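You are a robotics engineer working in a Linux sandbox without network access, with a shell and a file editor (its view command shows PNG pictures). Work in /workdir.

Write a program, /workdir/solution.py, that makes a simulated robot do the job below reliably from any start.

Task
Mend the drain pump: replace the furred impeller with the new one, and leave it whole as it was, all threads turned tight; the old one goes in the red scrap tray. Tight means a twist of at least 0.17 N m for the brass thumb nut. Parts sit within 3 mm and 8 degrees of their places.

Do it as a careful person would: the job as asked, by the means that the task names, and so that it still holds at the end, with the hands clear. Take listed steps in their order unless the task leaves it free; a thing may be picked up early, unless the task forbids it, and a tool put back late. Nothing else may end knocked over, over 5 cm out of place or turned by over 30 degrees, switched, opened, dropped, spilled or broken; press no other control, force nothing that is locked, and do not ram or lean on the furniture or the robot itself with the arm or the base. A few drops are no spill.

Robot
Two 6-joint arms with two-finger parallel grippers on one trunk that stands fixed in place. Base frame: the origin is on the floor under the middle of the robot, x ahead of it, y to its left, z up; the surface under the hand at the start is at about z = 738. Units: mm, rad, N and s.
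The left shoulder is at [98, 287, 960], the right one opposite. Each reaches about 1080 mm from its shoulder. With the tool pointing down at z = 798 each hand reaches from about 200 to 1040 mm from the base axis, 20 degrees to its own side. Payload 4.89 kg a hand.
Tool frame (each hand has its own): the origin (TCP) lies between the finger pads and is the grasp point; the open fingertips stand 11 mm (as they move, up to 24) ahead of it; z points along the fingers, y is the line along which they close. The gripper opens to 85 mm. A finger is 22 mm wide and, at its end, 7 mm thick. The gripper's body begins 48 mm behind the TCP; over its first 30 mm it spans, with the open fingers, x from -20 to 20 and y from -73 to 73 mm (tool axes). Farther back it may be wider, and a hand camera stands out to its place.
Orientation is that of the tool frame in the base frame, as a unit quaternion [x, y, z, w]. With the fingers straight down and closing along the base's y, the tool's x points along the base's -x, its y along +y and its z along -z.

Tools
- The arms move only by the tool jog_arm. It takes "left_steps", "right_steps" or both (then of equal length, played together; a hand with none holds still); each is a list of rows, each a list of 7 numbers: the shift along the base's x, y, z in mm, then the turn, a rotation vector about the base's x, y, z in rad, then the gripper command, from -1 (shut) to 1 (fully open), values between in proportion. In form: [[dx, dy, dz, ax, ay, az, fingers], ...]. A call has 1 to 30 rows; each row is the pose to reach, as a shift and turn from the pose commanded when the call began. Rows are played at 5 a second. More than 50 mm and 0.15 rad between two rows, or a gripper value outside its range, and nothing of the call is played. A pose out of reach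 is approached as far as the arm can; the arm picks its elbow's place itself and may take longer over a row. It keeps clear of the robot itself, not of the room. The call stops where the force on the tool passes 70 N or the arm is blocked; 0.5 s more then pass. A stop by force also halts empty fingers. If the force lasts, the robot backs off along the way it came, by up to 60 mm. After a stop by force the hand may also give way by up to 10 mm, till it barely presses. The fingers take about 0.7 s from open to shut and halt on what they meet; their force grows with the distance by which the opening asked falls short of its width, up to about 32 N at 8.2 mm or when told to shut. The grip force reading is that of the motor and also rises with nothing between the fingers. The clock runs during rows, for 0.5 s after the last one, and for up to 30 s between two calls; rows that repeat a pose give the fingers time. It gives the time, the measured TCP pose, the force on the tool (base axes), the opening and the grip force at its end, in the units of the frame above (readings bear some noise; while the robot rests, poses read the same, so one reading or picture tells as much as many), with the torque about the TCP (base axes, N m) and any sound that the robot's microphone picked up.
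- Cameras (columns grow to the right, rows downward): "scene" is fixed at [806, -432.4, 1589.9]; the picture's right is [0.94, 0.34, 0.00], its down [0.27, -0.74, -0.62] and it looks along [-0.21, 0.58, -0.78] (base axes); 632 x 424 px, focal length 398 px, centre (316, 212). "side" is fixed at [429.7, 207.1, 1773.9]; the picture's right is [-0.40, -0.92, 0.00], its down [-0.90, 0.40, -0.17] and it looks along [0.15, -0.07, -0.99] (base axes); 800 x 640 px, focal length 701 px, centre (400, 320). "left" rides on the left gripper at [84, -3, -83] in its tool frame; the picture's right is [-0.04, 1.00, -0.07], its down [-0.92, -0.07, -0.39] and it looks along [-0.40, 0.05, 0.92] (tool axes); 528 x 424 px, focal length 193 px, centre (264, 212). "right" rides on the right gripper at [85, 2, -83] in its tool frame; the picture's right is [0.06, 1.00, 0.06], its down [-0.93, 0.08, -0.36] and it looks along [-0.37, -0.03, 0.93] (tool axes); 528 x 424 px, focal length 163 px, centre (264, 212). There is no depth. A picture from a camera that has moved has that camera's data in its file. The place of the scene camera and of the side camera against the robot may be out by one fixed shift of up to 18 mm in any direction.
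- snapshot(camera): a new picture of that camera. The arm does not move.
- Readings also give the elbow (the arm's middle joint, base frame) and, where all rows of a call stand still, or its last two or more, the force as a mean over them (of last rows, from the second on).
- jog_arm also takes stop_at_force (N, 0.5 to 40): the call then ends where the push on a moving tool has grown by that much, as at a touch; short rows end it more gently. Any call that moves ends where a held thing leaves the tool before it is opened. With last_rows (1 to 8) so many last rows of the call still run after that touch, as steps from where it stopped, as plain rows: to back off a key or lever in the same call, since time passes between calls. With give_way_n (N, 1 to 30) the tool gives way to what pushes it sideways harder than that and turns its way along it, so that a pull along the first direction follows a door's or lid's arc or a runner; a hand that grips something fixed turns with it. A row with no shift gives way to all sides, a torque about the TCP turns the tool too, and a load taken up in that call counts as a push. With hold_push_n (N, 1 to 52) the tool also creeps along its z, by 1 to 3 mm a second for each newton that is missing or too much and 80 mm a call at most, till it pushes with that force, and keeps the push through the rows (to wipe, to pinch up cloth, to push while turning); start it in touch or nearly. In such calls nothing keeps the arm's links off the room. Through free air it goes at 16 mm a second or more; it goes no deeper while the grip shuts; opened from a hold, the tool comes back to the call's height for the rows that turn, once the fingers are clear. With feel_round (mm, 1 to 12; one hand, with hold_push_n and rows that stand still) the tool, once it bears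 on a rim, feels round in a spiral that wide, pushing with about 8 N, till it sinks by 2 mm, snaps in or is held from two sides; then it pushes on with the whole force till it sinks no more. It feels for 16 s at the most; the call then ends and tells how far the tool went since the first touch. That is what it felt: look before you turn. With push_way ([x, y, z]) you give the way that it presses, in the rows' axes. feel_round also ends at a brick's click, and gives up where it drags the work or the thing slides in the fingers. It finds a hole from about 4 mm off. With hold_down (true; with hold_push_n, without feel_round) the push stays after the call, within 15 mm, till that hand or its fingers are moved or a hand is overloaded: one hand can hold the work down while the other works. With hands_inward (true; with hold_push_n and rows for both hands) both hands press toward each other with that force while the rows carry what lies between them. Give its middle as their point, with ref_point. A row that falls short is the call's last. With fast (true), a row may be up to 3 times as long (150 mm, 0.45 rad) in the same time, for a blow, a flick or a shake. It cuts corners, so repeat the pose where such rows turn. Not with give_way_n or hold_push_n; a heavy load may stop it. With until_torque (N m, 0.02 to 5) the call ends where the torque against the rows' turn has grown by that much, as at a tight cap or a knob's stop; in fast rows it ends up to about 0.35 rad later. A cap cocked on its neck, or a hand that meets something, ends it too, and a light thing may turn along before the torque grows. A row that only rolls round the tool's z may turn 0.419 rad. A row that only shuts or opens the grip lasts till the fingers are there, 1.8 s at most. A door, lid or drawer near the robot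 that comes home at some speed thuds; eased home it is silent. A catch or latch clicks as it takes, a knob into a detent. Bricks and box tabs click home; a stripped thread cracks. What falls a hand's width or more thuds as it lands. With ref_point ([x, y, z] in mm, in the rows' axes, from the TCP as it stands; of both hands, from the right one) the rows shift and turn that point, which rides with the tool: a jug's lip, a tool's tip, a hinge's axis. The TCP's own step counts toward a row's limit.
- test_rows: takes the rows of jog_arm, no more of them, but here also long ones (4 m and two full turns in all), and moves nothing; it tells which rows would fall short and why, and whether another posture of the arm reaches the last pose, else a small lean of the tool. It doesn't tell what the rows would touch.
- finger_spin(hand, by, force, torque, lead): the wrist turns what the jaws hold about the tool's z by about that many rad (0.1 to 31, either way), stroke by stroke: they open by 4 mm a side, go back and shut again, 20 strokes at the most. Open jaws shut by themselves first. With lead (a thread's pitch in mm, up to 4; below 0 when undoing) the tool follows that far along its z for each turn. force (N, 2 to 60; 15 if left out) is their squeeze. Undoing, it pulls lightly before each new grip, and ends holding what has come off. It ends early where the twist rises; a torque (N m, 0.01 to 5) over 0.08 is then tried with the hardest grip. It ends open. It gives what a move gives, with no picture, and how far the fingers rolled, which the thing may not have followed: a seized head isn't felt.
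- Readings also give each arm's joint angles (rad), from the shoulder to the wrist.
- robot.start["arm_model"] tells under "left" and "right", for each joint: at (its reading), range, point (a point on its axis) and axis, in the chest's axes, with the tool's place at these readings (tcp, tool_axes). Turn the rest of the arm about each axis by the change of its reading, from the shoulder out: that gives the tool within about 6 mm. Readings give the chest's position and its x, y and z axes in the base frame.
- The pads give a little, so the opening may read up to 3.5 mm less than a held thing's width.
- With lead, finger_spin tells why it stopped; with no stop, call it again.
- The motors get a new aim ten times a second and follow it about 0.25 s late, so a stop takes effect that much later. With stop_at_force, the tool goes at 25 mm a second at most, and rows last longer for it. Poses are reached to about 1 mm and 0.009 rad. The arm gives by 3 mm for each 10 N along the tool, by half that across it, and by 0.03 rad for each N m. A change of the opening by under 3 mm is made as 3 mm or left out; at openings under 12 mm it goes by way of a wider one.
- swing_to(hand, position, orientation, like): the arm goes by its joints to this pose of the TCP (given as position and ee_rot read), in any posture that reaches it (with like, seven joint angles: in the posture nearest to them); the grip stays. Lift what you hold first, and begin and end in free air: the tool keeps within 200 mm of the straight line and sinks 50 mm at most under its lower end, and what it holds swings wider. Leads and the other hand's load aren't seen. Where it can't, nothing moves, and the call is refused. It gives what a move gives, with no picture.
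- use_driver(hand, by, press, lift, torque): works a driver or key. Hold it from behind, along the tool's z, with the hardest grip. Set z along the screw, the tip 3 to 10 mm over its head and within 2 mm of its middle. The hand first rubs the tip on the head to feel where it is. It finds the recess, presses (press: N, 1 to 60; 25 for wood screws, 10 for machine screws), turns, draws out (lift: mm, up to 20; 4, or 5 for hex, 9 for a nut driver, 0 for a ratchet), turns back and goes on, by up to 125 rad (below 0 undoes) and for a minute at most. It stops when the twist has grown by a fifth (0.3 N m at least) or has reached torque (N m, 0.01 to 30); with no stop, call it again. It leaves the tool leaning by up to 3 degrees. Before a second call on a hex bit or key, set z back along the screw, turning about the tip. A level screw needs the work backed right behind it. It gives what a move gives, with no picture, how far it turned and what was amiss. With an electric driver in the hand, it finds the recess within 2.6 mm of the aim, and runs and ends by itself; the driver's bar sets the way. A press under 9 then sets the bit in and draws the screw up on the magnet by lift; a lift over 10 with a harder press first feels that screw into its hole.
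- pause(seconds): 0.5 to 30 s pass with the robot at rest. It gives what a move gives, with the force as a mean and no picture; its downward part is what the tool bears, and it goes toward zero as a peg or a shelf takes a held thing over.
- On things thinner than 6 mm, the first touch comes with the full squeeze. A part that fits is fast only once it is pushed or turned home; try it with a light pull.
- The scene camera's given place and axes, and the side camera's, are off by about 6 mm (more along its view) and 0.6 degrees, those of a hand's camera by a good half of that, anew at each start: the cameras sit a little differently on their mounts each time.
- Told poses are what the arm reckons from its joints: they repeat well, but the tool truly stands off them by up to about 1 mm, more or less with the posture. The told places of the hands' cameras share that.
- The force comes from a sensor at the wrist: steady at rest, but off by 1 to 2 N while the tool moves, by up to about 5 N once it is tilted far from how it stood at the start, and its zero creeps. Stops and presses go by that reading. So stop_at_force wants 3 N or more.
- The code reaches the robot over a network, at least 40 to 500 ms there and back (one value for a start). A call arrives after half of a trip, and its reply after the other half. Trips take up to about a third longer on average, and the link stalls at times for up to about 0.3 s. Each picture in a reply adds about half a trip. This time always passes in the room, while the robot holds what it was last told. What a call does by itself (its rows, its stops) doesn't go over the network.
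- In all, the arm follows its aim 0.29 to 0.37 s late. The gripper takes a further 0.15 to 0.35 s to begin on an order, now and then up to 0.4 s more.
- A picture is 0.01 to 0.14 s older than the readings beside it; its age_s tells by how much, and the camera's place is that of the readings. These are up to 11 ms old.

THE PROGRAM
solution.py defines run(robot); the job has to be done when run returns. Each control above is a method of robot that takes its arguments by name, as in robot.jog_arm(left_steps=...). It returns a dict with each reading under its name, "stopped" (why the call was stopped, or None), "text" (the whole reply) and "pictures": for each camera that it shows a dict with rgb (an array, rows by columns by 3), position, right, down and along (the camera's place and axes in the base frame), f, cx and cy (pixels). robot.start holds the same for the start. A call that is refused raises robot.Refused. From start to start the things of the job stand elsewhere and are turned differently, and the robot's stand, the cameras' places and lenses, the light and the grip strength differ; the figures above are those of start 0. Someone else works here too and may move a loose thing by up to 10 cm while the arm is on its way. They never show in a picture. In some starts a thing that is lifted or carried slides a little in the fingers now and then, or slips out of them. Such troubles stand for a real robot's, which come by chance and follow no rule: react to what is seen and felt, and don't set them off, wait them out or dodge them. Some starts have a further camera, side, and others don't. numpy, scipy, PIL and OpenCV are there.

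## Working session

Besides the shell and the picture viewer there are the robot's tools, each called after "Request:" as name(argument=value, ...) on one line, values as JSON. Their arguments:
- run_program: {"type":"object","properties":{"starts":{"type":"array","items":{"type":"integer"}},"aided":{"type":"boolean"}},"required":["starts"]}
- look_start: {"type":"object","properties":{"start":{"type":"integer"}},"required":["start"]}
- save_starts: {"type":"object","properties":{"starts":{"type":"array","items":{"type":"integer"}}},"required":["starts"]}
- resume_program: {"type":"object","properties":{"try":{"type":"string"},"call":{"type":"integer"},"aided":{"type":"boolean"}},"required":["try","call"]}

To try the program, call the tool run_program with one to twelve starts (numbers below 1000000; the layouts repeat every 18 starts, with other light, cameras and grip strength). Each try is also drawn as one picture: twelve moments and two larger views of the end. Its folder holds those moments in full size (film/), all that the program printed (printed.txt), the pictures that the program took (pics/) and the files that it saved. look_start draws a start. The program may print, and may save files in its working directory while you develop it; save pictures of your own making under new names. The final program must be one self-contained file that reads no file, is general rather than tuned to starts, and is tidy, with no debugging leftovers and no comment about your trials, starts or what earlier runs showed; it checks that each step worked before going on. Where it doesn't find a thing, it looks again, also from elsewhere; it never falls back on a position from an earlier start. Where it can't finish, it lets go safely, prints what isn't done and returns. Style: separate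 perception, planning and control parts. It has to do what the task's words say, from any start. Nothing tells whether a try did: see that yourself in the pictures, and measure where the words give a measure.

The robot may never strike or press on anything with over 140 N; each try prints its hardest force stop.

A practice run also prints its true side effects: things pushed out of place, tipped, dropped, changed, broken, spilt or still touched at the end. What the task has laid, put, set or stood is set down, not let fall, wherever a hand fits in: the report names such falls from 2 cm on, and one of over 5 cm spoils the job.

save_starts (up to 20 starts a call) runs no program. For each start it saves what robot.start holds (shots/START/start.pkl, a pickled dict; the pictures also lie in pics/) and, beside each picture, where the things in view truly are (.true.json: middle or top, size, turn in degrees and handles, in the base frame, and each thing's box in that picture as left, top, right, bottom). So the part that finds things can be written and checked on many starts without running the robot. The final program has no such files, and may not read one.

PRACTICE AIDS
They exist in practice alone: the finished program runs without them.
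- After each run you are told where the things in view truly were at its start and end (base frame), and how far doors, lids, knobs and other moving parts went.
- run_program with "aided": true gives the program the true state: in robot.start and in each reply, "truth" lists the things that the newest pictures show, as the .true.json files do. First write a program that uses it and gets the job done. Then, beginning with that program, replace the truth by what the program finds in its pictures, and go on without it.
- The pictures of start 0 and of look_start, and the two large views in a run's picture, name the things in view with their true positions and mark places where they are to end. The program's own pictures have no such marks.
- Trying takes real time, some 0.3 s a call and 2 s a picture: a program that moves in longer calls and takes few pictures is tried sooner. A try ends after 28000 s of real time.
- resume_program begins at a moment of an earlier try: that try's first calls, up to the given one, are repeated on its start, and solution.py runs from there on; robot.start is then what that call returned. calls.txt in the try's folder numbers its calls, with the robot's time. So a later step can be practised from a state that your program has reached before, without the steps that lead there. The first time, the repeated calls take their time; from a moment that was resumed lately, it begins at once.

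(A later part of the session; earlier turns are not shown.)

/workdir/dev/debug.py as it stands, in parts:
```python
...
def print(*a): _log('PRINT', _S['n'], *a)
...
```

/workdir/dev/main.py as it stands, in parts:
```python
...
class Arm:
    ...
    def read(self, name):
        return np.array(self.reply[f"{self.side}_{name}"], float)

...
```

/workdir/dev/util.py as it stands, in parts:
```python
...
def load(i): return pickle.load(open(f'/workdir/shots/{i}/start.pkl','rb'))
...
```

View /workdir/dev/a.png

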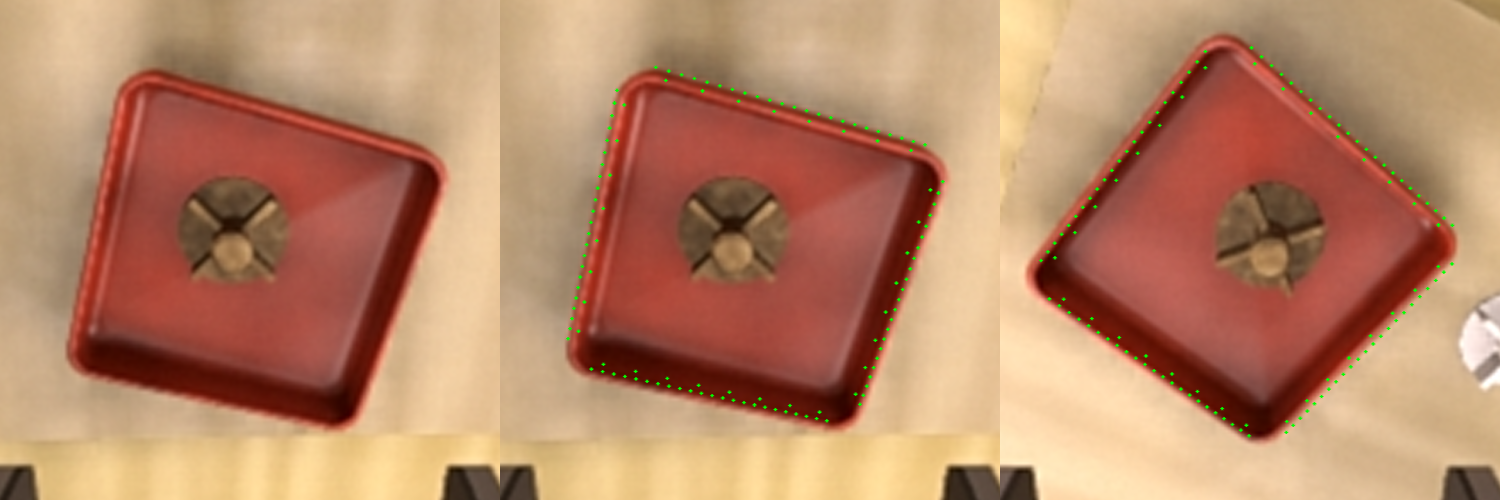

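```bash
cd /workdir/dev; cat lg.sh; grep -n "STEP\|PRINT" ../runs/022_start16/log.txt | sed -n 14,26p | cut -c1-80; grep "SEE \(6[0-9][0-9]\|7[0-5][0-9]\) " ../runs/022_start16/log.txt | cut -c1-330
```

```text
#!/bin/bash
# lg.sh run from to
awk -v a=$2 -v b=$3 '{n=($1~/^[0-9]+$/)?$1:$2} n>=a&&n<=b&&$2!="snap"' /workdir/runs/$1/log.txt | sed -E 's/ tilt 0\/0//g; s/thumb nut/nut/g; s/ +/ /g; s/\[ /[/g; s/ \]/]/g; s/-?0\. /0 /g; s/\. / /g; s/\.\]/]/g; s/stopped in row ([0-9]+) \([a-z]+ hand\):/STOP \1/; s/; the commanded pose.*//' | cut -c1-${4:-190}
410:STEP 354 t691 start_nut
459:STEP 396 t763 start_nut
514:STEP 443 t847 start_nut
567:STEP 488 t930 run_down
623:STEP 539 t1040 run_down
683:STEP 594 t1153 run_down
743:STEP 649 t1263 tighten
813:PRINT 711 setback: the thumb nut is no longer where it was seen
857:PRINT 749 setback: the thumb nut is no longer where it was seen
924:PRINT 808 setback: the thumb nut is no longer where it was seen
990:PRINT 866 setback: the thumb nut is no longer where it was seen
1045:PRINT 914 setback: the thumb nut is no longer where it was seen
1100:PRINT 962 setback: the thumb nut is no longer where it was seen
SEE 604 confirm 0.0s True 0.75 thumb nut [830.3 100.  851.2] err [0.3 0.  0.2] yaw 0.0 tilt 0/0
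SEE 632 track_pump 0.6s True 0.70 pump [820.6 145.4 750.2] err [-0.4 -0.6  0.2] yaw 0.1 tilt 0/0 | 0.71 housing [820.2 146.4 817.8] err [ 0.2 -0.6  0.8] yaw 0.1 tilt 0/0 | 0.82 thumb nut [855.  176.6 847.9] err [ 0.  -0.4  0.9] yaw -0.0 tilt 0/0 | 0.76 thumb nut [776.4 159.9 848.3] err [ 0.4 -1.1  1.3] yaw 0.0 tilt 0/0 | 0.82 th
SEE 638 confirm 0.0s True 0.75 thumb nut [830.2 100.1 848.2] err [0.2 0.1 0.2] yaw -0.0 tilt 0/0
SEE 654 track_pump 0.5s True 0.69 pump [820.7 145.5 750.2] err [-0.3 -0.5  0.2] yaw -0.0 tilt 0/0 | 0.71 housing [820.3 146.4 817.9] err [ 0.3 -0.6  0.9] yaw -0.1 tilt 0/0 | 0.82 thumb nut [855.1 176.7 848. ] err [-0.9 -0.3  1. ] yaw 0.0 tilt 0/0 | 0.78 thumb nut [776.5 160.1 848.6] err [ 0.5 -0.9  1.6] yaw 0.0 tilt 0/0 | 0.84 t
SEE 656 confirm 0.0s True 0.78 thumb nut [855.2 176.8 848. ] err [-0.8 -0.2  1. ] yaw 0.0 tilt 0/0
SEE 666 confirm 0.0s True 0.79 thumb nut [776.3 160.  848.7] err [ 0.3 -1.   1.7] yaw -0.0 tilt 0/0
SEE 678 confirm 0.0s True 0.76 thumb nut [830.2  99.9 847.6] err [ 0.2 -0.1  0.6] yaw -0.0 tilt 0/0
SEE 688 confirm 0.0s True 0.77 thumb nut [855.4 176.5 847.7] err [-0.6 -0.5  0.7] yaw 0.0 tilt 0/0
SEE 698 confirm 0.0s True 0.79 thumb nut [776.4 159.8 848.4] err [ 0.4 -0.2  1.4] yaw 0.0 tilt 0/0
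SEE 711 confirm 0.0s False 0.04 thumb nut [830.2  99.9 847.6] err [4.2 4.9 0.6] yaw 0.0 tilt 0/0
SEE 720 track_pump 0.5s True 0.75 pump [819.5 140.5 750.2] err [ 0.5 -0.5  0.2] yaw 0.1 tilt 0/0 | 0.72 housing [818.9 141.3 817.4] err [-0.1 -0.7  0.3] yaw -0.1 tilt 0/0 | 0.83 thumb nut [856.  169.2 847.7] err [ 0.  -0.8  0.7] yaw -0.0 tilt 0/0 | 0.80 thumb nut [776.3 158.  848.1] err [ 0.3 -1.   1.1] yaw -0.0 tilt 0/0 | 0.80 
SEE 728 track_pump 0.5s True 0.68 pump [819.2 140.5 750.2] err [ 0.2 -0.5  0.2] yaw 0.0 tilt 0/0 | 0.70 housing [818.6 141.3 817.8] err [-0.4 -0.7  0.7] yaw -0.1 tilt 0/0 | 0.80 thumb nut [855.7 169.2 847.7] err [-0.3 -0.8  0.7] yaw 0.0 tilt 0/0 | 0.78 thumb nut [776.  158.  848.4] err [ 0.  -1.   1.4] yaw -0.0 tilt 0/0 | 0.81 t
SEE 730 confirm 0.0s True 0.77 thumb nut [855.8 169.2 847.6] err [-0.2 -0.8  0.6] yaw -0.0 tilt 0/0
SEE 740 confirm 0.0s True 0.78 thumb nut [775.9 157.9 848.4] err [-0.1 -0.1  1.4] yaw -0.0 tilt 0/0
SEE 749 confirm 0.0s False -0.08 thumb nut [825.6  95.  848.2] err [8.6 8.  1.2] yaw -0.0 tilt 0/0
SEE 758 track_pump 0.5s True 0.77 pump [816.4 133.1 750.2] err [ 0.4 -0.9  0.2] yaw 0.5 tilt 0/0 | 0.72 housing [815.8 133.9 817.9] err [-0.2 -0.1  0.8] yaw 0.3 tilt 0/0 | 0.82 thumb nut [855.8 157.4 848.1] err [-0.2 -0.6  1.1] yaw 0.0 tilt 0/0 | 0.81 thumb nut [775.5 155.4 848.4] err [ 0.5 -0.6  1.4] yaw -0.0 tilt 0/0 | 0.82 th
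```

```bash
cd /workdir/dev; ./lg.sh 022_start5 452 484 190; grep "SEE \(3[5-7][0-9]\) " ../runs/022_start7/log.txt | cut -c1-150
```

```text
 452 t1035 l 4 [0 0 25 0 0 0 -1] -> [443.4 184.6 818.9] w-0.00 F [-0.7 0.6 -1.2] T -0.01 o 31.3 g 37.2 H0
SEE 453 see_held 0.0s believed housing [443.1 184.6 758.3] err [0.1 -0.4 -1.7] yaw -0.4 | seen 0.79 housing [443.1 184.6 758.3] err [0.1 -0.4 -1.7] yaw -0.4 inhand [-0.2 0.2 -60.6]
 454 t1038 l 6 [0 0 123 0 0 0 -1] -> [443.3 184.7 942] w-0.00 F [-1.8 1.2 -1.9] T -0.01 o 31.3 g 37.2 H0
 455 t1041 l 12 [270.8 -96.9 -0.1 0 0 0.1 -1] -> [714.7 87.3 941.4] w0.10 F [-1.3 1.3 -1.1] T -0.02 o 31.0 g 37.1 H0
SEE 456 see_held 0.0s believed housing [714.5 87.4 880.8] err [0.5 -0.6 -1.3] yaw -3.6 | seen 0.45 housing [714.5 87.4 880.8] err [0.5 -0.6 -1.3] yaw -3.6 inhand [-0.2 0.2 -60.6]
 457 t1043 l 4 [0 0 -29 0 0 0 -1] -> [714.6 87.3 913] w0.10 F [-0.9 1.2 -1.6] T -0.01 o 31.0 g 36.8 H0
 458 t1044 l 3 [0 0 -7 0 0 0 -1] -> [714.5 87.1 905.3] w0.10 F [-1.4 0.8 -1] T 0.01 o 31.0 g 36.7 H0
 459 t1048 l 29 [0 0 -34.3 0 0 0 -1] stop_at_force=4 -> [714.5 87 895.1] w0.10 F [-1.9 0.7 0] T 0.0 o 30.2 g 36.0 H0 STOP 12 the force on the tool changed by as much as was asked
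 460 t1049 l 21 [0 0 -24.1 0 0 0 -1] stop_at_force=4 -> [714.5 86.9 895.1] w0.10 F [-1.6 0.6 0.3] T -0.01 o 30.2 g 36.3 H0 STOP 3 the force on the tool changed by as much as was asked
 461 t1051 l 4 [0.9 0 10.9 0 0 0 -1] -> [715.9 86.6 905.4] w0.10 F [-1.2 0.7 -1.3] T -0.01 o 30.2 g 36.7 H1
 462 t1054 l 29 [0 0 -34.4 0 0 0 -1] stop_at_force=4 -> [715.5 87.1 895.1] w0.10 F [-1.3 1 -1] T 0.0 o 30.2 g 36.6 H1 STOP 13 the force on the tool changed by as much as was asked
 463 t1056 l 21 [0 0 -24.1 0 0 0 -1] stop_at_force=4 -> [715.5 87 895.1] w0.10 F [-1.4 1 -0.7] T 0.01 o 30.2 g 36.9 H0 STOP 4 the force on the tool changed by as much as was asked
 464 t1057 l 4 [-0.4 0.8 10.9 0 0 0 -1] -> [715.1 88.1 906.5] w0.10 F [-1.8 1.2 -1.7] T 0.0 o 30.2 g 36.8 H0
 465 t1061 l 30 [0 0 -35.5 0 0 0 -1] stop_at_force=4 -> [715.3 88.1 895.2] w0.10 F [-1.2 1.5 -0.3] T 0.0 o 30.2 g 36.5 H1 STOP 12 the force on the tool changed by as much as was asked
 466 t1062 l 21 [0 0 -24.2 0 0 0 -1] stop_at_force=4 -> [715.3 88.1 895.2] w0.10 F [-1 1.4 -1.1] T 0.01 o 30.2 g 36.9 H0 STOP 3 the force on the tool changed by as much as was asked
 467 t1064 l 4 [-0.9 0 10.8 0 0 0 -1] -> [714 88.1 905.7] w0.10 F [-1.1 1.8 -1.2] T -0.02 o 30.2 g 36.5 H1
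 468 t1067 l 29 [0 0 -34.7 0 0 0 -1] stop_at_force=4 -> [714 88.1 895] w0.10 F [-1.6 1.2 0.5] T 0.01 o 30.2 g 37.1 H1 STOP 12 the force on the tool changed by as much as was asked
 469 t1068 l 21 [0 0 -24 0 0 0 -1] stop_at_force=4 -> [714 88 895] w0.10 F [-1.5 0.9 -0.1] T -0.01 o 30.2 g 36.8 H1 STOP 3 the force on the tool changed by as much as was asked
 470 t1070 l 4 [-0.4 -0.8 11 0 0 0 -1] -> [714.2 86.8 906.6] w0.10 F [-2 1 -1] T -0.01 o 30.2 g 37.0 H1
 471 t1073 l 30 [0 0 -35.6 0 0 0 -1] stop_at_force=4 -> [713.9 86.8 895.4] w0.10 F [-2.1 1 -0.4] T -0.01 o 30.2 g 36.1 H1 STOP 13 the force on the tool changed by as much as was asked
 472 t1075 l 21 [0 0 -24.4 0 0 0 -1] stop_at_force=4 -> [713.9 86.8 895.4] w0.10 F [-2.3 1.1 -0.6] T -0.01 o 30.2 g 36.5 H1 STOP 4 the force on the tool changed by as much as was asked
 473 t1077 l 4 [0.4 -0.8 10.6 0 0 0 -1] -> [714 86.7 905.7] w0.10 F [-2.1 1.1 -1.3] T -0.01 o 30.2 g 36.3 H0
 474 t1080 l 29 [0 0 -34.7 0 0 0 -1] stop_at_force=4 -> [714 86.6 895.2] w0.11 F [-1.4 0.7 -0.1] T 0.01 o 30.2 g 36.8 H1 STOP 11 the force on the tool changed by as much as was asked
 475 t1081 l 21 [0 0 -24.2 0 0 0 -1] stop_at_force=4 -> [714 86.5 895.2] w0.11 F [-1.8 1.2 0.6] T 0.0 o 30.2 g 37.0 H1 STOP 4 the force on the tool changed by as much as was asked
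 476 t1083 l 4 [0.9 0 10.8 0 0 0 -1] -> [715.1 86.3 906.1] w0.10 F [-1.9 1.1 -1] T -0.02 o 30.2 g 36.4 H0
 477 t1086 l 30 [0 0 -35.1 0 0 0 -1] stop_at_force=4 -> [714.8 86.2 895.3] w0.11 F [-2.2 1 -1] T -0.01 o 30.2 g 36.8 H0 STOP 12 the force on the tool changed by as much as was asked
 478 t1088 l 21 [0 0 -24.3 0 0 0 -1] stop_at_force=4 -> [714.8 86.1 895.3] w0.11 F [-2.5 1.1 -0.1] T -0.02 o 30.2 g 36.7 H0 STOP 3 the force on the tool changed by as much as was asked
 479 t1089 l 4 [1.3 0.8 10.7 0 0 0 -1] -> [716.2 87 906.1] w0.10 F [-1.3 0.7 -1.9] T -0.01 o 30.2 g 36.6 H0
 480 t1092 l 30 [0 0 -35.1 0 0 0 -1] stop_at_force=4 -> [716.2 87 894.9] w0.10 F [-1.4 1.7 -0.2] T 0.01 o 30.2 g 36.9 H0 STOP 12 the force on the tool changed by as much as was asked
 481 t1094 l 20 [0 0 -23.9 0 0 0 -1] stop_at_force=4 -> [716.2 87 894.9] w0.10 F [-1.1 1.9 0] T 0.0 o 30.2 g 37.3 H1 STOP 4 the force on the tool changed by as much as was asked
 482 t1096 l 4 [-0.4 1.2 11.1 0 0 0 -1] -> [715.3 88.4 906.3] w0.10 F [-1.8 1.7 -1.2] T -0.01 o 30.2 g 37.3 H1
 483 t1099 l 30 [0 0 -35.3 0 0 0 -1] stop_at_force=4 -> [715.6 88.3 895] w0.10 F [-1.4 1.4 0.6] T 0.0 o 30.2 g 36.7 H0 STOP 12 the force on the tool changed by as much as was asked
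 484 t1100 l 21 [0 0 -24 0 0 0 -1] stop_at_force=4 -> [715.7 88.3 895] w0.10 F [-1.7 1.6 0.7] T 0.0 o 30.2 g 36.6 H1 STOP 4 the force on the tool changed by as much as was asked
SEE 352 track_pump 0.3s True 0.76 pump [702.5 347.5 752.4] err [ 0.5  0.5 -0.6] yaw 0.1 tilt 0/0 | 0.80 housing [702.7 347.2 821.1] err [-0.3  0.2 -0.
SEE 361 track_pump 0.4s True 0.71 pump [702.5 347.6 752.4] err [ 0.5  0.6 -0.6] yaw 0.2 tilt 0/0 | 0.80 housing [702.7 347.2 820.9] err [-0.3  0.2 -0.
SEE 365 find 0.4s True 0.89 thumb nut [702.2 524.4 752.8] err [ 0.2  0.4 -0.2] yaw 0.0 tilt 0/0
SEE 367 confirm 0.0s False -0.03 thumb nut [702.2 524.4 752.8] err [ 45.2 -25.6  -0.2] yaw -0.0 tilt 0/0
SEE 378 track_pump 0.4s True 0.76 pump [702.6 347.6 752.4] err [ 0.6  0.6 -0.6] yaw 0.2 tilt 0/0 | 0.81 housing [702.8 347.3 820.7] err [-0.2  0.3 -0.
```

```bash
cd /workdir/dev; ./lg.sh 022_start16 345 353 150 | grep -v SEE | tail -0; grep -n " r " ../runs/022_start16/log.txt | sed -n 20,27p | cut -c1-190; ./lg.sh 022_start16 691 710 130 | grep -v SEE; ./lg.sh 022_start16 721 724 150| grep -v SEE;  ./lg.sh 022_start16 742 748 130| grep -v SEE; for r in 3 7 11 16 5 9 13 17; do echo -n "$r: "; awk '/STEP.*tighten/{f=1} f&&/ l .* H/{for(i=1;i<=NF;i++) if($i~/^H-?[0-9]+$/) h[$i]++} END{for(k in h) printf "%s:%d ",k,h[k]; print ""}' ../runs/022_start$r/log.txt; done
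```

```text
470:  405 t776 r 6 [ 0.   0.  15.9  0.   0.   0.  -1. ] -> [728.4 154.2 797. ] w-1.52 F [-0.5  1.2  1.6] T -0.16 o 0.0 g 67.2 H0
471:  406 t777 r 4 [-60.4 -33.   58.    0.    0.    0.   -1. ] -> [668.4 120.6 855.2] w-1.52 F [0.2 0.8 1.7] T -0.08 o 0.0 g 67.6 H0
472:  407 t783 r 27 [-248.1 -671.1  235.     0.9    0.8   -2.5   -1. ] -> [ 419.6 -549.7 1089.9] w-0.01 F [ 1.3  0.8 -0.1] T -0.01 o 0.0 g 67.9 H0
489:  421 t809 r 28 [ 288.3  693.3 -272.1   -0.9   -0.8    2.5   -1. ] -> [707.6 143.4 817.8] w-1.52 F [-0.2  0.9  2.9] T -0.12 o 0.0 g 67.8 H-0
490:  422 t811 r 7 [ 20.1  11.1 -24.3   0.    0.   -0.   -1. ] stop_at_force=8 -> [728.3 154.5 794. ] w-1.52 F [-0.5  0.6  2.6] T -0.09 o 0.0 g 67.4 H-0
491:  423 t813 r 10 [  0.   0. -14.  -0.   0.   0.  -1.] stop_at_force=5 -> [728.4 154.3 788.1] w-1.52 F [0.  0.7 2.4] T -0.08 o 0.0 g 67.6 H-0 stopped in row 8 (right hand): the force on th
492:  424 t816 r 10 [ 0.  0.  0.  0.  0.  0. -1.] hold_push_n=15 hold_down=1 -> [728.2 154.3 788. ] w-1.52 F [-1.1 -0.5 14.4] T -0.06 o 0.0 g 67.6 H-0
525:  452 t860 r 6 [ 0.   0.  15.4  0.   0.   0.  -1. ] -> [728.  154.8 795.7] w-1.52 F [0.  0.  2.4] T -0.02 o 0.0 g 67.5 H0
 691 t1322 l 2 [0 0 0 0 0 0 -0.3] -> [854.9 176.5 880.1] w2.00 F [0 0.6 0.1] T 0.01 o 31.6 g 0.0 H14
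 692 t1324 l 1 [0 0 0 0 0 0 -1] -> [855.7 176.5 880.6] w2.00 F [-1.6 1.1 1.7] T 0.05 o 23.2 g 90.9 H14
 693 t1325 l 1 [0 0 0 0 0 -0.1 -1] -> [855.9 175.8 880.5] w1.89 F [2.2 -1.3 0.3] T 0.86 o 23.2 g 91.4 H14
 694 t1327 l 1 [0 0 0 0 0 0 -0.3] -> [855.6 175.7 880.9] w1.88 F [-0.1 0.5 -0.3] T 0.02 o 31.6 g 0.0 H14
 695 t1329 l 4 [0 0 25 0 0 0 -0.3] -> [855.2 176.3 905.1] w1.85 F [-0.3 0.9 -0.6] T -0.01 o 32.0 g 0.1 H15
 696 t1330 l 2 [0 0 1.6 0 0 0 -0.3] -> [855.1 176.3 906.2] w1.85 F [-0.2 0.4 -0.8] T 0.0 o 32.0 g 0.0 H14
 697 t1332 l 6 [-79.1 -16.6 -0.5 0 0 0.1 -0.3] -> [776.3 159.2 906.5] w2.00 F [0.1 0.3 -0.2] T 0.0 o 32.0 g 0.0 H14
 699 t1334 l 2 [0.1 -0.1 -3.3 0 0 0 -0.3] -> [776.7 159.5 902.7] w2.00 F [-0.1 0.8 0] T 0.02 o 32.0 g 0.0 H15
 700 t1336 l 8 [0 0 -22 0 0 0 -0.3] stop_at_force=5 -> [776.2 159.6 880.4] w2.00 F [-0.2 0.6 0.4] T 0.01 o 32.0 g 0.1 H14
 701 t1337 l 2 [0 0 0 0 0 0 -0.3] -> [776.2 159.7 880.6] w2.00 F [-0.1 0.7 0.3] T 0.01 o 32.0 g 0.1 H15
 702 t1339 l 1 [0 0 0 0 0 0 -1] -> [776.2 160 881.1] w2.01 F [0.1 1.4 0.8] T 0.08 o 23.2 g 90.9 H14
 703 t1340 l 1 [0 0 0 0 0 -0.1 -1] -> [776.2 160 881.1] w1.86 F [1.6 0.3 0.1] T 0.08 o 23.2 g 90.7 H15
 704 t1341 l 1 [0 0 0 0 0 -0.1 -1] -> [776.2 160 881.1] w1.71 F [2.5 1.9 -0.5] T 0.19 o 23.2 g 90.6 H13
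 705 t1342 l 1 [0 0 0 0 0 -0.1 -1] -> [776.2 160 881.1] w1.57 F [1.1 1.8 -0.4] T 0.25 o 23.2 g 90.8 H15
 706 t1343 l 1 [0 0 0 0 0 -0.1 -1] -> [776.2 160 881.1] w1.42 F [2.9 2.1 0] T 0.33 o 23.2 g 90.8 H13
 707 t1344 l 1 [0 0 0 0 0 -0.1 -1] -> [776 158.4 881.1] w1.28 F [2.5 -3.4 0.4] T 0.67 o 23.2 g 91.3 H14
 708 t1346 l 1 [0 0 0 0 0 0 -0.3] -> [775.7 158.2 881.4] w1.28 F [0 0.4 -0.2] T 0.01 o 31.6 g 0.0 H15
 709 t1348 l 4 [0 0 25 0 0 0 -0.3] -> [776.4 160 905.4] w1.26 F [-0.2 0.6 -0.5] T -0.01 o 31.6 g 0.1 H15
 710 t1350 l 9 [53.8 -59.9 -0.8 0 0 0.7 -0.3] -> [830 99.7 905.5] w2.00 F [-0.5 0.9 0] T 0.01 o 31.6 g 0.0 H15
 721 t1376 r 28 [287.7 696.8 -272.1 -0.9 -0.7 2.5 -1] -> [707.5 147.3 817.9] w-1.46 F [0 0.9 2.1] T -0.12 o 0.0 g 67.6 H-0
 722 t1378 r 7 [20.8 9.6 -24.3 0 0 0 -1] stop_at_force=8 -> [728.6 156.8 793.7] w-1.47 F [0 0.2 2.7] T -0.03 o 0.0 g 67.2 H-0
 723 t1380 r 10 [0 0 -14 0 0 0 -1] stop_at_force=5 -> [728.4 156.7 788] w-1.47 F [0.6 1 2.6] T -0.09 o 0.0 g 68.0 H-0 STOP 9 the force on the tool cha
 724 t1383 r 10 [0 0 0 0 0 0 -1] hold_push_n=15 hold_down=1 -> [728.2 156.6 787.8] w-1.47 F [-1.3 -0.8 15.2] T -0.08 o 0.0 g 67.3 H-0
 742 t1408 l 8 [0 0 -22 0 0 0 -0.3] stop_at_force=5 -> [775.4 157.6 880.4] w2.00 F [-0.6 0.6 0.2] T 0.01 o 31.2 g 0.1 H15
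 743 t1410 l 2 [0 0 0 0 0 0 -0.3] -> [775.3 157.6 880.5] w2.00 F [-0.5 0.5 0.1] T 0.01 o 31.2 g 0.0 H15
 744 t1411 l 1 [0 0 0 0 0 0 -1] -> [776.1 157.5 880.5] w2.00 F [-3.8 -0.4 0.8] T -0.01 o 22.8 g 90.4 H16
 745 t1412 l 1 [0 0 0 0 0 -0.1 -1] -> [775.3 155.6 880.6] w1.89 F [-1.6 -5.9 0] T 0.81 o 22.8 g 91.0 H14
 746 t1415 l 1 [0 0 0 0 0 0 -0.3] -> [774.9 155.6 880.9] w1.89 F [-0.2 0.8 -0.3] T 0.0 o 31.2 g 0.0 H15
 747 t1416 l 4 [0 0 25 0 0 0 -0.3] -> [775.4 157.7 905.4] w1.86 F [-0.4 0.5 -0.7] T 0.0 o 31.2 g 0.1 H15
 748 t1418 l 6 [49.7 -63 -0.2 0 0 0.1 -0.3] -> [825.1 94.7 905.7] w2.01 F [-0.4 0.8 0] T 0.0 o 31.2 g 0.1 H15
3: H14:4 H15:66 H-1:6 
7: H0:2 H1:4 H15:17 H16:60 
11: H0:22 H15:40 H16:32 H-0:3 
16: H0:8 H1:4 H13:2 H14:69 H15:195 H16:26 H17:1 H-0:2 H-1:1 
5: H1:6 H15:63 H16:13 
9: H1:3 H2:2 H14:81 H15:22 
13: H0:1 H15:32 H16:88 H-0:5 
17: H1:5 H2:1 H14:17 H15:132 H16:3 
```

```bash
cd /workdir/dev; cat tq.py; python3 tq.py 022_start3 022_start7 022_start11 022_start5 022_start9 022_start13 022_start17 022_start16 | cut -c1-420; grep -ih "crack\|sound\|hear" ../runs/022_*/log.txt | cut -c100-260 | sort | uniq -c | sort -rn | head
```

```text
import re,sys
for run in sys.argv[1:]:
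    print('==',run);on=False;out=[]
    for l in open(f'/workdir/runs/{run}/log.txt'):
        if l.startswith('STEP'):
            if out: print(' '.join(out)); out=[]
            on='tighten' in l
        m=re.search(r'^\s+(\d+) t\d+ l (\d+) \[(.*?)\].*-> \[(.*?)\] w(\S+) F \[(.*?)\] T (\S+) o (\S+)',l)
        if on and m:
            row=[float(x) for x in m[3].split()]
            if row[6]==-1:
                if row[5]==0: out.append(f'|#{m[1]} z{float(m[4].split()[2]):.1f} o{m[8]}:')
                out.append(f'{round(100*float(m[7]))}')
== 022_start3
|#653 z890.7 o22.4: 2 2 2 1 7 12 22 |#668 z890.9 o24.1: 1 11 15 |#679 z890.9 o22.4: 1 3 1 4 9 19 |#693 z890.0 o23.1: -15 40 |#703 z890.8 o24.1: 1 5 11 25 36 |#716 z890.4 o22.8: 2 15 17 34
== 022_start7
|#660 z884.9 o23.7: 1 4 4 4 10 15 |#674 z885.2 o23.7: 5 5 5 7 8 13 18 |#688 z885.0 o22.8: 0 5 4 4 3 4 3 5 5 7 14 |#707 z885.2 o23.7: 1 20 32 40 |#719 z885.0 o23.1: 7 35 43 |#729 z884.2 o22.4: 7 23 28 46
== 022_start11
|#633 z894.7 o24.3: 2 5 5 5 5 4 5 5 4 7 9 13 22 |#654 z894.8 o24.8: -2 24 |#664 z894.9 o24.3: 5 13 16 |#675 z895.5 o24.8: 3 14 23 31 45 |#687 z894.4 o24.8: 2 59 |#697 z895.3 o23.7: -8 23 33 44
== 022_start5
|#834 z878.9 o22.3: 0 2 6 10 20 |#847 z879.1 o22.3: -1 2 6 8 8 16 |#861 z879.6 o22.3: 0 4 6 7 10 15 |#875 z879.3 o23.8: 4 34 17 7 22 46 |#889 z879.3 o22.3: 9 18 24 35 42 |#902 z879.1 o22.3: 9 21 32 38
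== 022_start9
|#790 z889.0 o22.9: 4 3 4 5 3 4 4 2 4 2 1 4 5 4 5 3 6 7 13 |#816 z889.4 o23.6: 2 2 4 5 4 5 4 4 4 4 4 4 6 5 6 6 5 6 8 9 12 18 |#845 z888.8 o23.6: 1 1 3 4 2 3 3 4 4 4 5 5 10 6 23 |#867 z888.2 o23.2: -3 23 35 45 |#878 z889.3 o23.6: 0 28 39 |#888 z889.1 o22.0: -3 42
== 022_start13
|#696 z896.5 o24.7: 1 -1 -8 88 |#708 z896.6 o24.3: 5 7 8 7 10 10 13 |#722 z896.8 o23.2: 2 18 |#732 z896.1 o24.7: 0 11 -17 85 |#744 z897.3 o23.2: 10 18 12 14 13 13 16 24 21 25 26 32 47 |#764 z896.8 o23.9: -6 4 10 10 11 13 15 19 20 28 31 26 41 |#785 z895.4 o24.7: -3 14 -22 89 |#797 z897.3 o24.3: -1 14 19 26 34 |#809 z896.4 o24.3: 2 -8 27 32 32 67
== 022_start17
|#635 z885.7 o23.5: -1 -2 -1 -1 -1 -1 -1 0 -1 0 0 -1 -1 -1 -1 1 -1 -1 -2 -1 -3 -2 4 4 10 |#668 z886.8 o22.5: -4 2 1 2 2 1 4 4 3 5 5 4 7 7 8 11 |#692 z886.3 o22.1: -1 1 1 0 1 1 2 1 0 0 1 2 4 -1 3 3 7 9 7 11 19 |#721 z886.8 o22.9: 2 58 |#731 z886.0 o22.9: 0 4 5 9 11 13 26 27 42 |#748 z886.8 o23.1: -2 5 8 14 25 32 37 |#763 z885.7 o22.1: -2 69 |#773 z885.9 o23.5: -7 14 34 |#784 z887.0 o22.9: 6 57
== 022_start16
|#660 z880.8 o23.2: 3 61 |#670 z881.8 o23.2: 1 5 8 4 15 |#682 z879.6 o22.8: 1 16 |#692 z880.6 o23.2: 5 86 |#702 z881.1 o23.2: 8 8 19 25 33 67 |#734 z879.8 o22.8: 3 111 |#744 z880.5 o22.8: -1 81 |#772 z880.6 o21.6: 15 112 |#782 z880.8 o23.2: -2 126 |#792 z879.7 o22.4: 3 19 |#802 z879.5 o22.4: -3 99 |#831 z880.6 o22.8: -1 98 |#841 z881.3 o23.2: -1 131 |#850 z880.3 o23.2: -7 27 |#860 z879.3 o22.8: -13 76 |#889 z880.3 o2
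      1 o 13.7 g 66.6 H50 heard: pop
      1 o 13.7 g 37.0 H51 heard: pop
      1 o 13.3 g 78.8 H-0 heard: snap
      1 o 13.2 g 53.8 H50 heard: pop
      1 [-0.7  0.   0.6] T 0.0 o 0.0 g 59.0 H16 heard: thud stopped in row 7 (left hand): the held thing left the tool; the commanded pose is now the measured one
      1 5.7] T 0.03 o 13.7 g 36.2 H0 heard: snap
      1 5 o 14.1 g 78.3 H-0 heard: snap
      1 1 o 13.7 g 87.2 H50 heard: pop
      1 1 o 13.7 g 77.3 H50 heard: pop
      1 1 o 13.6 g 71.9 H50 heard: pop
```

```bash
cd /workdir/dev; cat > ty.py <<'E'
import pickle,glob,sys,re
import numpy as np
for run in sys.argv[1:]:
    log=open(f'../runs/{run}/log.txt').read();a=int(re.search(r'STEP (\d+) t\d+ tighten',log)[1]);ref=None;print(run)
    for f in sorted(glob.glob(f'../runs/{run}/v_*.pkl')):
        n=int(f[-8:-4])
        if n<a or n>a+150: continue
        T=pickle.load(open(f,'rb'))['truth'];N=[x for x in T if 'nut' in x['name']];m=[x for x in T if 'motor' in x['name']];h=[x for x in T if 'housing' in x['name']]
        if len(N)==3: print(' ',n,[(int(x['yaw']),x['tilt']) for x in N],[int(x['yaw']) for x in m+h],end=';')
    print()
E
python3 ty.py 022_start13 022_start16 022_start5; ./lg.sh 022_start13 696 700 130 | grep -v SEE;./lg.sh 022_start13 732 736 130 | grep -v SEE;./lg.sh 022_start5 875 881 130 | grep -v SEE; python3 - <<'E'
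import pickle
T=pickle.load(open('/workdir/runs/022_start13/v_0692.pkl','rb'))['truth']
print([x for x in T if 'nut' in x['name']][0])
E
tail -5 ../runs/022_start16/printed.txt | cut -c1-200; ls ../runs/022_start16 | grep -v "^v_"
```

```text
022_start13
  688 [(-106, 0), (-76, 0), (178, 0)] [-66, -66];  690 [(-106, 0), (-76, 0), (178, 0)] [-66, -66];  692 [(-106, 0), (-76, 0), (178, 0)] [-66, -66];  704 [(-107, 0), (-76, 0), (178, 0)] [-66, -66];  718 [(-107, 0), (-127, 0), (178, 0)] [-66, -66];  728 [(-107, 0), (-127, 0), (170, 0)] [-66, -66];  740 [(-108, 0), (-127, 0), (169, 0)] [-66, -66];  760 [(-108, 0), (130, 0), (169, 0)] [-66, -66];  781 [(-108, 0), (130, 0), (76, 0)] [-66, -66];  793 [(-108, 0), (130, 0), (76, 0)] [-66, -66];  805 [(-108, 0), (106, 0), (76, 0)] [-66, -66];  822 [(-108, 0), (107, 0), (48, 0)] [-66, -66];  824 [(-108, 0), (107, 0), (48, 0)] [-66, -66];  826 [(-108, 0), (107, 0), (48, 0)] [-66, -66];  828 [(-108, 0), (107, 0), (48, 0)] [-66, -66];
022_start16
  652 [(68, 0), (11, 0), (-133, 0)] [-48, -48];  654 [(68, 0), (11, 0), (-133, 0)] [-48, -48];  656 [(68, 0), (11, 0), (-133, 0)] [-48, -48];  666 [(61, 0), (11, 0), (-134, 0)] [-48, -49];  678 [(61, 0), (-23, 0), (-133, 0)] [-48, -49];  688 [(61, 0), (-22, 0), (-142, 0)] [-49, -49];  698 [(53, 0), (-23, 0), (-144, 0)] [-49, -49];  711 [(50, 0), (-64, 0), (-147, 0)] [-52, -52];  718 [(50, 0), (-64, 0), (-147, 0)] [-52, -52];  720 [(50, 0), (-64, 0), (-147, 0)] [-52, -52];  726 [(50, 0), (-64, 0), (-147, 0)] [-52, -52];  728 [(50, 0), (-64, 0), (-147, 0)] [-52, -52];  730 [(50, 0), (-64, 0), (-147, 0)] [-52, -52];  740 [(44, 0), (-65, 0), (-148, 0)] [-53, -53];  749 [(38, 0), (-70, 0), (-153, 0)] [-59, -59];  756 [(38, 0), (-70, 0), (-153, 0)] [-59, -59];  758 [(38, 0), (-70, 0), (-153, 0)]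 [-59, -59];  764 [(38, 0), (-70, 0), (-153, 0)] [-59, -59];  766 [(38, 0), (-70, 0), (-153, 0)] [-59, -59];  768 [(38, 0), (-70, 0), (-153, 0)] [-59, -59];  778 [(31, 0), (-71, 0), (-153, 0)] [-59, -59];  788 [(30, 0), (-71, 0), (-154, 0)] [-60, -60];  798 [(30, 0), (-71, 0), (-163, 0)] [-60, -60];
022_start5
  826 [(-99, 0), (167, 0), (160, 0)] [-85, -86];  828 [(-99, 0), (167, 0), (160, 0)] [-85, -86];  830 [(-99, 0), (167, 0), (160, 0)] [-85, -86];  843 [(-137, 0), (167, 0), (160, 0)] [-85, -85];  857 [(-137, 0), (126, 0), (160, 0)] [-85, -85];  871 [(-137, 0), (126, 0), (119, 0)] [-85, -85];  885 [(-142, 0), (126, 0), (119, 0)] [-85, -85];  898 [(-142, 0), (93, 0), (119, 0)] [-85, -85];  913 [(-142, 0), (93, 0), (94, 0)] [-85, -85];  915 [(-142, 0), (93, 0), (94, 0)] [-85, -85];  917 [(-142, 0), (93, 0), (94, 0)] [-85, -85];  919 [(-142, 0), (93, 0), (94, 0)] [-85, -85];
 696 t1322 l 1 [0 0 0 0 0 0 -1] -> [734.9 307.4 896.5] w2.00 F [-2.6 -1.4 0.1] T 0.01 o 24.7 g 77.6 H15
 697 t1322 l 1 [0 0 0 0 0 -0.1 -1] -> [734.9 306.7 896.4] w1.85 F [1.3 -2.2 -0.4] T -0.01 o 24.3 g 77.5 H16
 698 t1323 l 1 [0 0 0 0 0 -0.1 -1] -> [734.9 307.5 896.6] w1.70 F [-3.2 -1.5 -0.7] T -0.08 o 23.2 g 77.9 H15
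 699 t1324 l 1 [0 0 0 0 0 -0.1 -1] -> [734.7 306.8 896.6] w1.58 F [0.8 -2.3 -0.1] T 0.88 o 23.6 g 77.7 H16
 700 t1326 l 1 [0 0 0 0 0 0 -0.2] -> [734.6 307.3 896.4] w1.55 F [-0.9 -0.5 -0.9] T -0.01 o 33.1 g 0.1 H15
 732 t1367 l 1 [0 0 0 0 0 0 -1] -> [734.5 306.9 896.1] w1.99 F [-2 -0.6 1.8] T 0.0 o 24.7 g 77.5 H16
 733 t1368 l 1 [0 0 0 0 0 -0.1 -1] -> [735 306.5 896] w1.85 F [-1.8 -2.9 -0.6] T 0.11 o 24.3 g 77.5 H15
 734 t1369 l 1 [0 0 0 0 0 -0.1 -1] -> [734.9 306.9 896.1] w1.69 F [-2.5 -1.6 -0.6] T -0.17 o 23.6 g 77.9 H15
 735 t1370 l 1 [0 0 0 0 0 -0.1 -1] -> [735.2 306.8 896.1] w1.58 F [-0.5 0.4 -0.3] T 0.85 o 23.2 g 77.9 H16
 736 t1371 l 1 [0 0 0 0 0 0 -0.2] -> [734.9 306.6 896.4] w1.55 F [-1.1 -0.4 -0.6] T 0.0 o 32.7 g 0.1 H15
 875 t1850 l 1 [0 0 0 0 0 0 -1] -> [763.1 91 879.3] w2.00 F [-1.9 0.6 1.7] T 0.04 o 23.8 g 36.6 H16
 876 t1851 l 1 [0 0 0 0 0 -0.1 -1] -> [763 91.2 879.3] w1.86 F [-0.7 0.9 0.1] T 0.34 o 24.1 g 37.4 H15
 877 t1852 l 1 [0 0 0 0 0 -0.1 -1] -> [762.9 91.3 879.3] w1.71 F [-0.8 1 0.6] T 0.17 o 24.1 g 37.0 H15
 878 t1853 l 1 [0 0 0 0 0 -0.1 -1] -> [762.9 91 879.2] w1.55 F [-3.6 0.8 -0.2] T 0.07 o 23.0 g 36.5 H15
 879 t1855 l 1 [0 0 0 0 0 -0.1 -1] -> [762.8 91.1 879.2] w1.41 F [-4.7 1.7 -0.1] T 0.22 o 22.3 g 36.5 H15
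 880 t1856 l 1 [0 0 0 0 0 -0.1 -1] -> [762.9 91.3 879.2] w1.27 F [-4.6 1.1 0] T 0.46 o 22.7 g 36.9 H15
 881 t1858 l 1 [0 0 0 0 0 0 -0.2] -> [762.7 91.4 879.3] w1.27 F [-2.2 1 0.3] T 0.01 o 32.4 g 0.1 H15
{'name': 'brass thumb nut', 'centre': [735.0, 307.0, 872.0], 'size': [25.0, 25.0, 18.0], 'yaw': -106.0, 'tilt': 0, 'foot_top_z': [863.0, 881.0]}
962 setback: the thumb nut is no longer where it was seen
1021 setback: the thumb nut is no longer where it was seen
1069 setback: the thumb nut is no longer where it was seen
1075 not done: tighten the thumb nuts; put the pump back in its place; check the work

calls.txt
film
film.png
log.txt
pics
printed.txt
solution.py
```

```bash
cd /workdir/dev; for r in 13 16 17 11; do echo == $r; awk '/STEP.*run_down/{f=1; printf "\n%s: ",$2} /STEP.*tighten/{f=0} f&&/until_torque/{match($0,/\[[^]]*\]/); split(substr($0,RSTART+1,RLENGTH-2),a," "); match($0,/ T [-0-9.]+/); printf "turn %.1f%s%s; ",a[6],substr($0,RSTART,RLENGTH),($0~/stopped/?" STOP":"")} f&&/-24\. /&&/stop_at_force=5/{match($0,/-> \[[^]]*\]/); split(substr($0,RSTART+4,RLENGTH-5),a," "); printf "touch %s; ",a[3]}' ../runs/022_start$r/log.txt; echo; grep -B3 "STEP.*start_nut" ../runs/022_start$r/log.txt | head -3 | grep stop_at | cut -c60-110; done
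```

```text
== 13

527: touch 909.2; turn -5.4 T 0.02; turn -5.4 T 0.02; turn -5.4 T 0.03; turn -5.4 T 0.03; turn -5.4 T 0.01; touch 905.8; turn -3.0 T 0.03; turn -3.0 T 0.03; 
582: touch 909.2; turn -5.4 T 0.02; turn -5.4 T 0.01; turn -5.4 T 0.01; turn -5.4 T 0.02; turn -5.4 T 0.05; touch 905.6; turn -4.8 T -0.14 STOP; 
634: touch 909.; turn -5.2 T 0.01; turn -5.2 T 0.01; turn -5.2 T 0.02; turn -5.2 T 0.0; turn -5.2 T 0.03; touch 905.7; turn -5.4 T 0.13 STOP; 
 stop_at_force=5 -> [689.1 285.4 909.2] w-0.01 F [-
== 16

488: touch 892.6; turn -5.0 T 0.02; turn -5.0 T 0.02; turn -5.0 T 0.01; turn -5.0 T 0.02; turn -5.0 T 0.01; touch 889.6; turn -5.1 T 0.03; 
539: touch 892.5; turn -4.9 T 0.01; turn -4.9 T 0.01; turn -4.9 T 0.02; turn -4.9 T 0.0; turn -4.9 T 0.02; touch 889.8; turn -3.2 T 0.1; turn -3.2 T -0.16 STOP; 
594: touch 892.6; turn -5.0 T 0.01; turn -5.0 T 0.01; turn -5.0 T 0.01; turn -5.0 T -0.01; turn -5.0 T 0.01; touch 889.7; turn -2.9 T 0.05; turn -2.9 T -0.17 STOP; 
 stop_at_force=5 -> [819.3 144.8 892.9] w0.00 F [0.
== 17

477: touch 897.7; turn -5.1 T 0.0; turn -5.1 T 0.0; turn -5.1 T 0.0; turn -5.1 T -0.01; touch 895.3; turn -4.7 T 0.01; 
524: touch 897.9; turn -5.4 T 0.0; turn -5.4 T 0.01; turn -5.4 T -0.01; turn -5.4 T 0.0; touch 895.1; turn -3.4 T -0.02; 
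572: touch 898.3; turn -4.9 T 0.01; turn -4.9 T 0.0; turn -4.9 T 0.0; turn -4.9 T -0.01; turn -4.9 T 0.0; touch 895.2; turn -4.0 T -0.01; 
 stop_at_force=5 -> [717.3  39.8 898.7] w-0.01 F [-
== 11

464: touch 907.4; turn -5.0 T 0.04; turn -5.0 T 0.03; turn -5.0 T 0.02; turn -5.0 T 0.04; turn -5.0 T 0.03; touch 903.9; turn -3.4 T 0.05; 
515: touch 907.4; turn -5.0 T 0.04; turn -5.0 T 0.04; turn -5.0 T 0.04; turn -5.0 T 0.03; turn -5.0 T 0.04; touch 904.3; turn -3.0 T 0.04; turn -3.0 T 0.12; 
570: touch 907.5; turn -5.2 T 0.03; turn -5.2 T 0.03; turn -5.2 T 0.03; turn -5.2 T 0.04; turn -5.2 T 0.04; touch 904.1; turn -4.7 T 0.15; 
 stop_at_force=5 -> [720.6 301.4 907.7] w0.00 F [ 0
```

```bash
cd /workdir/dev; cat > ty.py <<'E'
import pickle,glob,sys,re
run,a,b=sys.argv[1],int(sys.argv[2]),int(sys.argv[3]);last=None
for f in sorted(glob.glob(f'../runs/{run}/v_*.pkl')):
    n=int(f[-8:-4])
    if n<a or n>b: continue
    T=pickle.load(open(f,'rb'))['truth'];N=[x for x in T if 'nut' in x['name']];m=[x for x in T if 'motor' in x['name']];h=[x for x in T if 'housing' in x['name']]
    s=str([(int(x['yaw']),int(x['foot_top_z'][0])) for x in N])+str([(int(x['yaw']),x['tilt'],*map(int,x['centre']),*map(int,x['foot_top_z'])) for x in h])
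    if s!=last: print(n,s)
    last=s
E
python3 ty.py 022_start13 525 710; python3 ty.py 022_start16 486 670; ./lg.sh 022_start13 575 582 140 | grep -v SEE; ./lg.sh 022_start13 629 634 200 | grep -v SEE; python3 tq.py 014_start1 015_start0 015_start2 015_start4 015_start6 019_start8 019_start9 019_start10 | cut -c1-400
```

```text
529 [(-1, 867), (73, 867), (38, 867)][(-65, 0, 689, 286, 858, 832, 885)]
563 [(-132, 864), (73, 867), (38, 867)][(-65, 0, 690, 286, 858, 832, 885)]
585 [(-107, 863), (73, 867), (38, 867)][(-65, 1, 690, 287, 859, 831, 888)]
587 [(-107, 863), (73, 867), (38, 867)][(-65, 1, 690, 287, 859, 830, 888)]
619 [(-106, 863), (-40, 864), (38, 867)][(-66, 1, 689, 287, 859, 831, 886)]
636 [(-106, 863), (-76, 864), (38, 867)][(-66, 1, 689, 287, 859, 831, 886)]
670 [(-106, 863), (-76, 864), (6, 864)][(-66, 1, 689, 287, 859, 831, 886)]
688 [(-106, 863), (-76, 864), (178, 864)][(-66, 0, 689, 287, 859, 831, 886)]
704 [(-107, 863), (-76, 864), (178, 864)][(-66, 0, 689, 287, 859, 831, 886)]
490 [(-6, 851), (175, 851), (72, 851)][(-48, 0, 820, 146, 843, 817, 868)]
524 [(3, 848), (175, 851), (72, 851)][(-48, 0, 820, 146, 843, 817, 868)]
542 [(69, 847), (175, 851), (72, 851)][(-48, 1, 821, 147, 843, 817, 869)]
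575 [(68, 847), (-139, 848), (72, 851)][(-48, 1, 820, 147, 843, 817, 869)]
583 [(68, 847), (-140, 848), (72, 851)][(-48, 1, 820, 147, 843, 817, 869)]
596 [(68, 847), (11, 847), (72, 851)][(-48, 0, 820, 147, 843, 817, 868)]
630 [(68, 847), (11, 847), (79, 848)][(-48, 0, 820, 147, 843, 817, 868)]
652 [(68, 847), (11, 847), (-133, 847)][(-48, 0, 820, 147, 843, 817, 868)]
666 [(61, 847), (11, 847), (-134, 847)][(-49, 0, 820, 147, 843, 817, 868)]
 575 t1087 l 1 [0 0 0 0 0 0 -1] -> [734.6 307 896.1] w1.50 F [-4.1 -1.5 -0.1] T 0.0 o 24.7 g 77.4 H16
 576 t1090 l 8 [0 0 -0.4 0 0 -3 -1] until_torque=0.2 -> [734.5 306.8 895.7] w-1.50 F [-4.2 -3.9 -0.4] T 0.03 o 24.7 g 77.8 H15
 577 t1091 l 1 [0 0 0 0 0 0 -0.2] -> [735 307.5 896] w-1.51 F [-1.4 -1 -0.5] T 0.0 o 33.1 g 0.1 H15
 578 t1094 l 11 [0 0 0 0 0 3 -0.2] -> [734.7 307.4 895.8] w1.51 F [-1.3 -1 -0.7] T 0.0 o 33.1 g 0.0 H15
 579 t1095 l 1 [0 0 0 0 0 0 -1] -> [734.8 307.6 896] w1.51 F [-3.1 0.4 1.1] T 0.0 o 23.2 g 77.5 H16
 580 t1098 l 8 [0 0 -0.4 0 0 -3 -1] until_torque=0.2 -> [734.7 306.3 895.5] w-1.51 F [-0.5 -5.7 1.2] T 0.03 o 23.2 g 78.2 H15
 581 t1100 l 1 [0 0 0 0 0 0 -0.2] -> [734.3 306.2 895.8] w-1.51 F [-1.5 -0.7 -0.9] T 0.0 o 33.8 g 0.0 H15
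 582 t1101 l 4 [0 0 25 0 0 0 -0.2] -> [735 307.5 920.5] w-1.50 F [-1.1 -0.9 -1] T -0.03 o 33.8 g 0.0 H16
STEP 582 t1101 run_down
 629 t1198 l 8 [0 0 -22 0 0 0 -0.2] stop_at_force=5 -> [649.5 315.4 897] w2.39 F [-1.3 -0.3 -0.5] T 0.0 o 32.7 g 0.0 H16
 630 t1199 l 2 [0 0 0 0 0 0 -0.2] -> [649.3 315.3 896.6] w2.39 F [-1.2 -0.7 -0.5] T -0.01 o 32.7 g 0.0 H15
 631 t1201 l 1 [0 0 0 0 0 0 -1] -> [649 315.1 896.9] w2.39 F [-1.5 -0.6 -0.3] T -0.01 o 24.7 g 77.9 H15
 632 t1202 l 12 [0 0 -0.7 0 0 -4.8 -1] until_torque=0.2 -> [649 315.1 896.9] w1.76 F [-0.8 -0.7 -0.1] T -0.14 o 24.7 g 78.1 H15 STOP 3 the torque grew by the amount asked
 633 t1203 l 1 [0 0 0 0 0 0 -0.2] -> [648.7 315.3 897.2] w1.76 F [-1.2 -1 -0.1] T 0.0 o 33.4 g 0.0 H15
 634 t1205 l 4 [0.1 -0.2 25 0 0 0 -0.2] -> [648.9 314.9 921.4] w1.76 F [-1.5 -1.1 -1] T -0.02 o 33.4 g 0.1 H15
STEP 634 t1205 run_down
== 014_start1
|#559 z893.0 o24.3: 3 |#562 z893.0 o24.3: 5 46
|#576 z893.6 o24.3: 3 |#579 z893.7 o24.3: 2 13 8 10 13 12 13 15 16 14 13 13 14 15 26 18 23 21 18 36
|#611 z893.3 o22.7: 3 |#614 z893.3 o22.7: 4 9 10 11 19 18 17 17 23 18 22 19 23 16 19 18 20 29 29 28 |#636 z893.1 o23.5: -8 63
== 015_start0
|#542 z877.3 o22.1: 7 52
|#556 z877.4 o22.9: 4 8 7 10 9 10 11 14 14 17 19 27 35
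|#581 z878.1 o22.1: 4 4 13 14 18 21 22 30 36
== 015_start2
|#541 z889.9 o22.4: 5 82
|#555 z891.1 o23.5: 4 12 14 10 14 19 20 25 31 29 46
|#578 z891.0 o22.4: 6 12 18 14 21 26 36
== 015_start4
|#528 z877.8 o24.1: 1 44
|#542 z880.0 o22.7: 1 16 19 15 16 5 13 16 17 17 16 6 18 18 18 17 7 11 23 18 19 16 6 8 8 9 9 |#571 z879.6 o23.0: 1 7 11 7 7 9 9 11 8 10 12 12 11 13 13 18 18 0 19 17 22 23 16 23 20 19 27 |#600 z880.9 o23.0: 3 21 18 25 21 29 22 21 23 23 30 28 22 23 24 30 29 28 22 29 31
|#632 z881.5 o24.5: 0 2 4 2 3 2 2 2 3 2 2 2 2 0 1 2 1 0 2 1 2 2 1 0 1 2 2 |#661 z881.5 o24.1: -1 1 1 2 1 1 2 1 3 2 1 1 2 1 2 4 3 7 6 7 9 8 8 12 10 16 10 |#690 z881.3 o22.7: 0 9 13 13 8 15 12 12 13 10 15 11 14 18 16 17 18 18 17 19 22 19 19 21 21 19 22 |#719 z880.2 o23.0: 2 24 26 25 22 22 29 27 31
== 015_start6
|#568 z886.8 o23.9: 2 34
|#582 z888.6 o24.5: 2 17 13 16 6 7 16 5 7 6 6 10 7 8 7 8 10 6 7 6 7 7 7 6 5 5 11 |#611 z887.8 o24.5: 2 8 8 7 10 12 13 11 12 15 22 14 13 14 16 17 18 17 20 16 18 19 17 17 19 26 23 |#640 z888.7 o24.5: 1 21 19 22 25 26 28 25 28 28 30
|#662 z888.0 o24.5: 1 1 1 4 2 1 1 1 3 3 2 2 3 2 1 0 2 2 2 2 3 2 1 3 1 1 0 |#691 z889.0 o24.5: 1 1 2 2 1 1 3 2 3 3 5 6 6 8 8 9 9 10 11 11 16 14 13 14 12 16 18 |#720 z888.4 o24.5: 4 17 15 14 15 17 20 20 21 17 18 25 29 25 23 23 25 27 26 27 26 28 30 34
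== 019_start8
|#692 z880.2 o22.8: -4 0 -1 -2 -2 -1 -2 0 0 -1 -1 1 3 3 8 8 12 |#717 z880.0 o23.6: -4 1 0 1 1 2 2 1 4 8 2 7 4 3 5 9 |#741 z881.2 o23.9: -1 -3 -1 -3 -3 -3 -2 -3 0 -1 -1 0 3 2 8 7 11 |#765 z880.1 o22.4: -4 48 |#775 z880.0 o23.9: -3 4 6 8 11 15 16 27 17 -1 30 38 |#795 z880.5 o23.9: -5 1 4 9 12 15 15 3 20 30 29 45 |#814 z880.3 o22.4: -9 50 |#824 z879.6 o22.4: -10 35 |#834 z881.1 o22.4: -7 50
== 019_start9
|#757 z888.2 o22.0: 3 4 4 5 3 3 4 2 5 4 4 3 4 5 3 -1 3 4 3 3 5 4 8 9 13 |#790 z889.3 o23.6: 1 4 4 4 5 4 4 1 4 4 4 4 4 5 3 3 5 5 6 5 7 5 6 6 7 9 8 9 |#820 z889.0 o23.6: 1 15 |#830 z888.5 o23.2: 2 3 2 2 3 3 3 3 5 3 2 3 2 6 6 8 12 13 |#856 z888.8 o23.6: 1 54 |#866 z888.8 o23.2: 4 16 22 29 36 49 |#880 z888.7 o22.3: 6 21 30 38
== 019_start10
|#698 z885.7 o21.6: 1 4 10 12 19 |#711 z885.5 o22.4: 3 15 |#721 z884.8 o21.6: 1 47 |#731 z885.5 o22.9: 13 28 33 42 |#743 z885.6 o21.6: 3 23 29 41 |#755 z885.6 o22.4: -8 49
```

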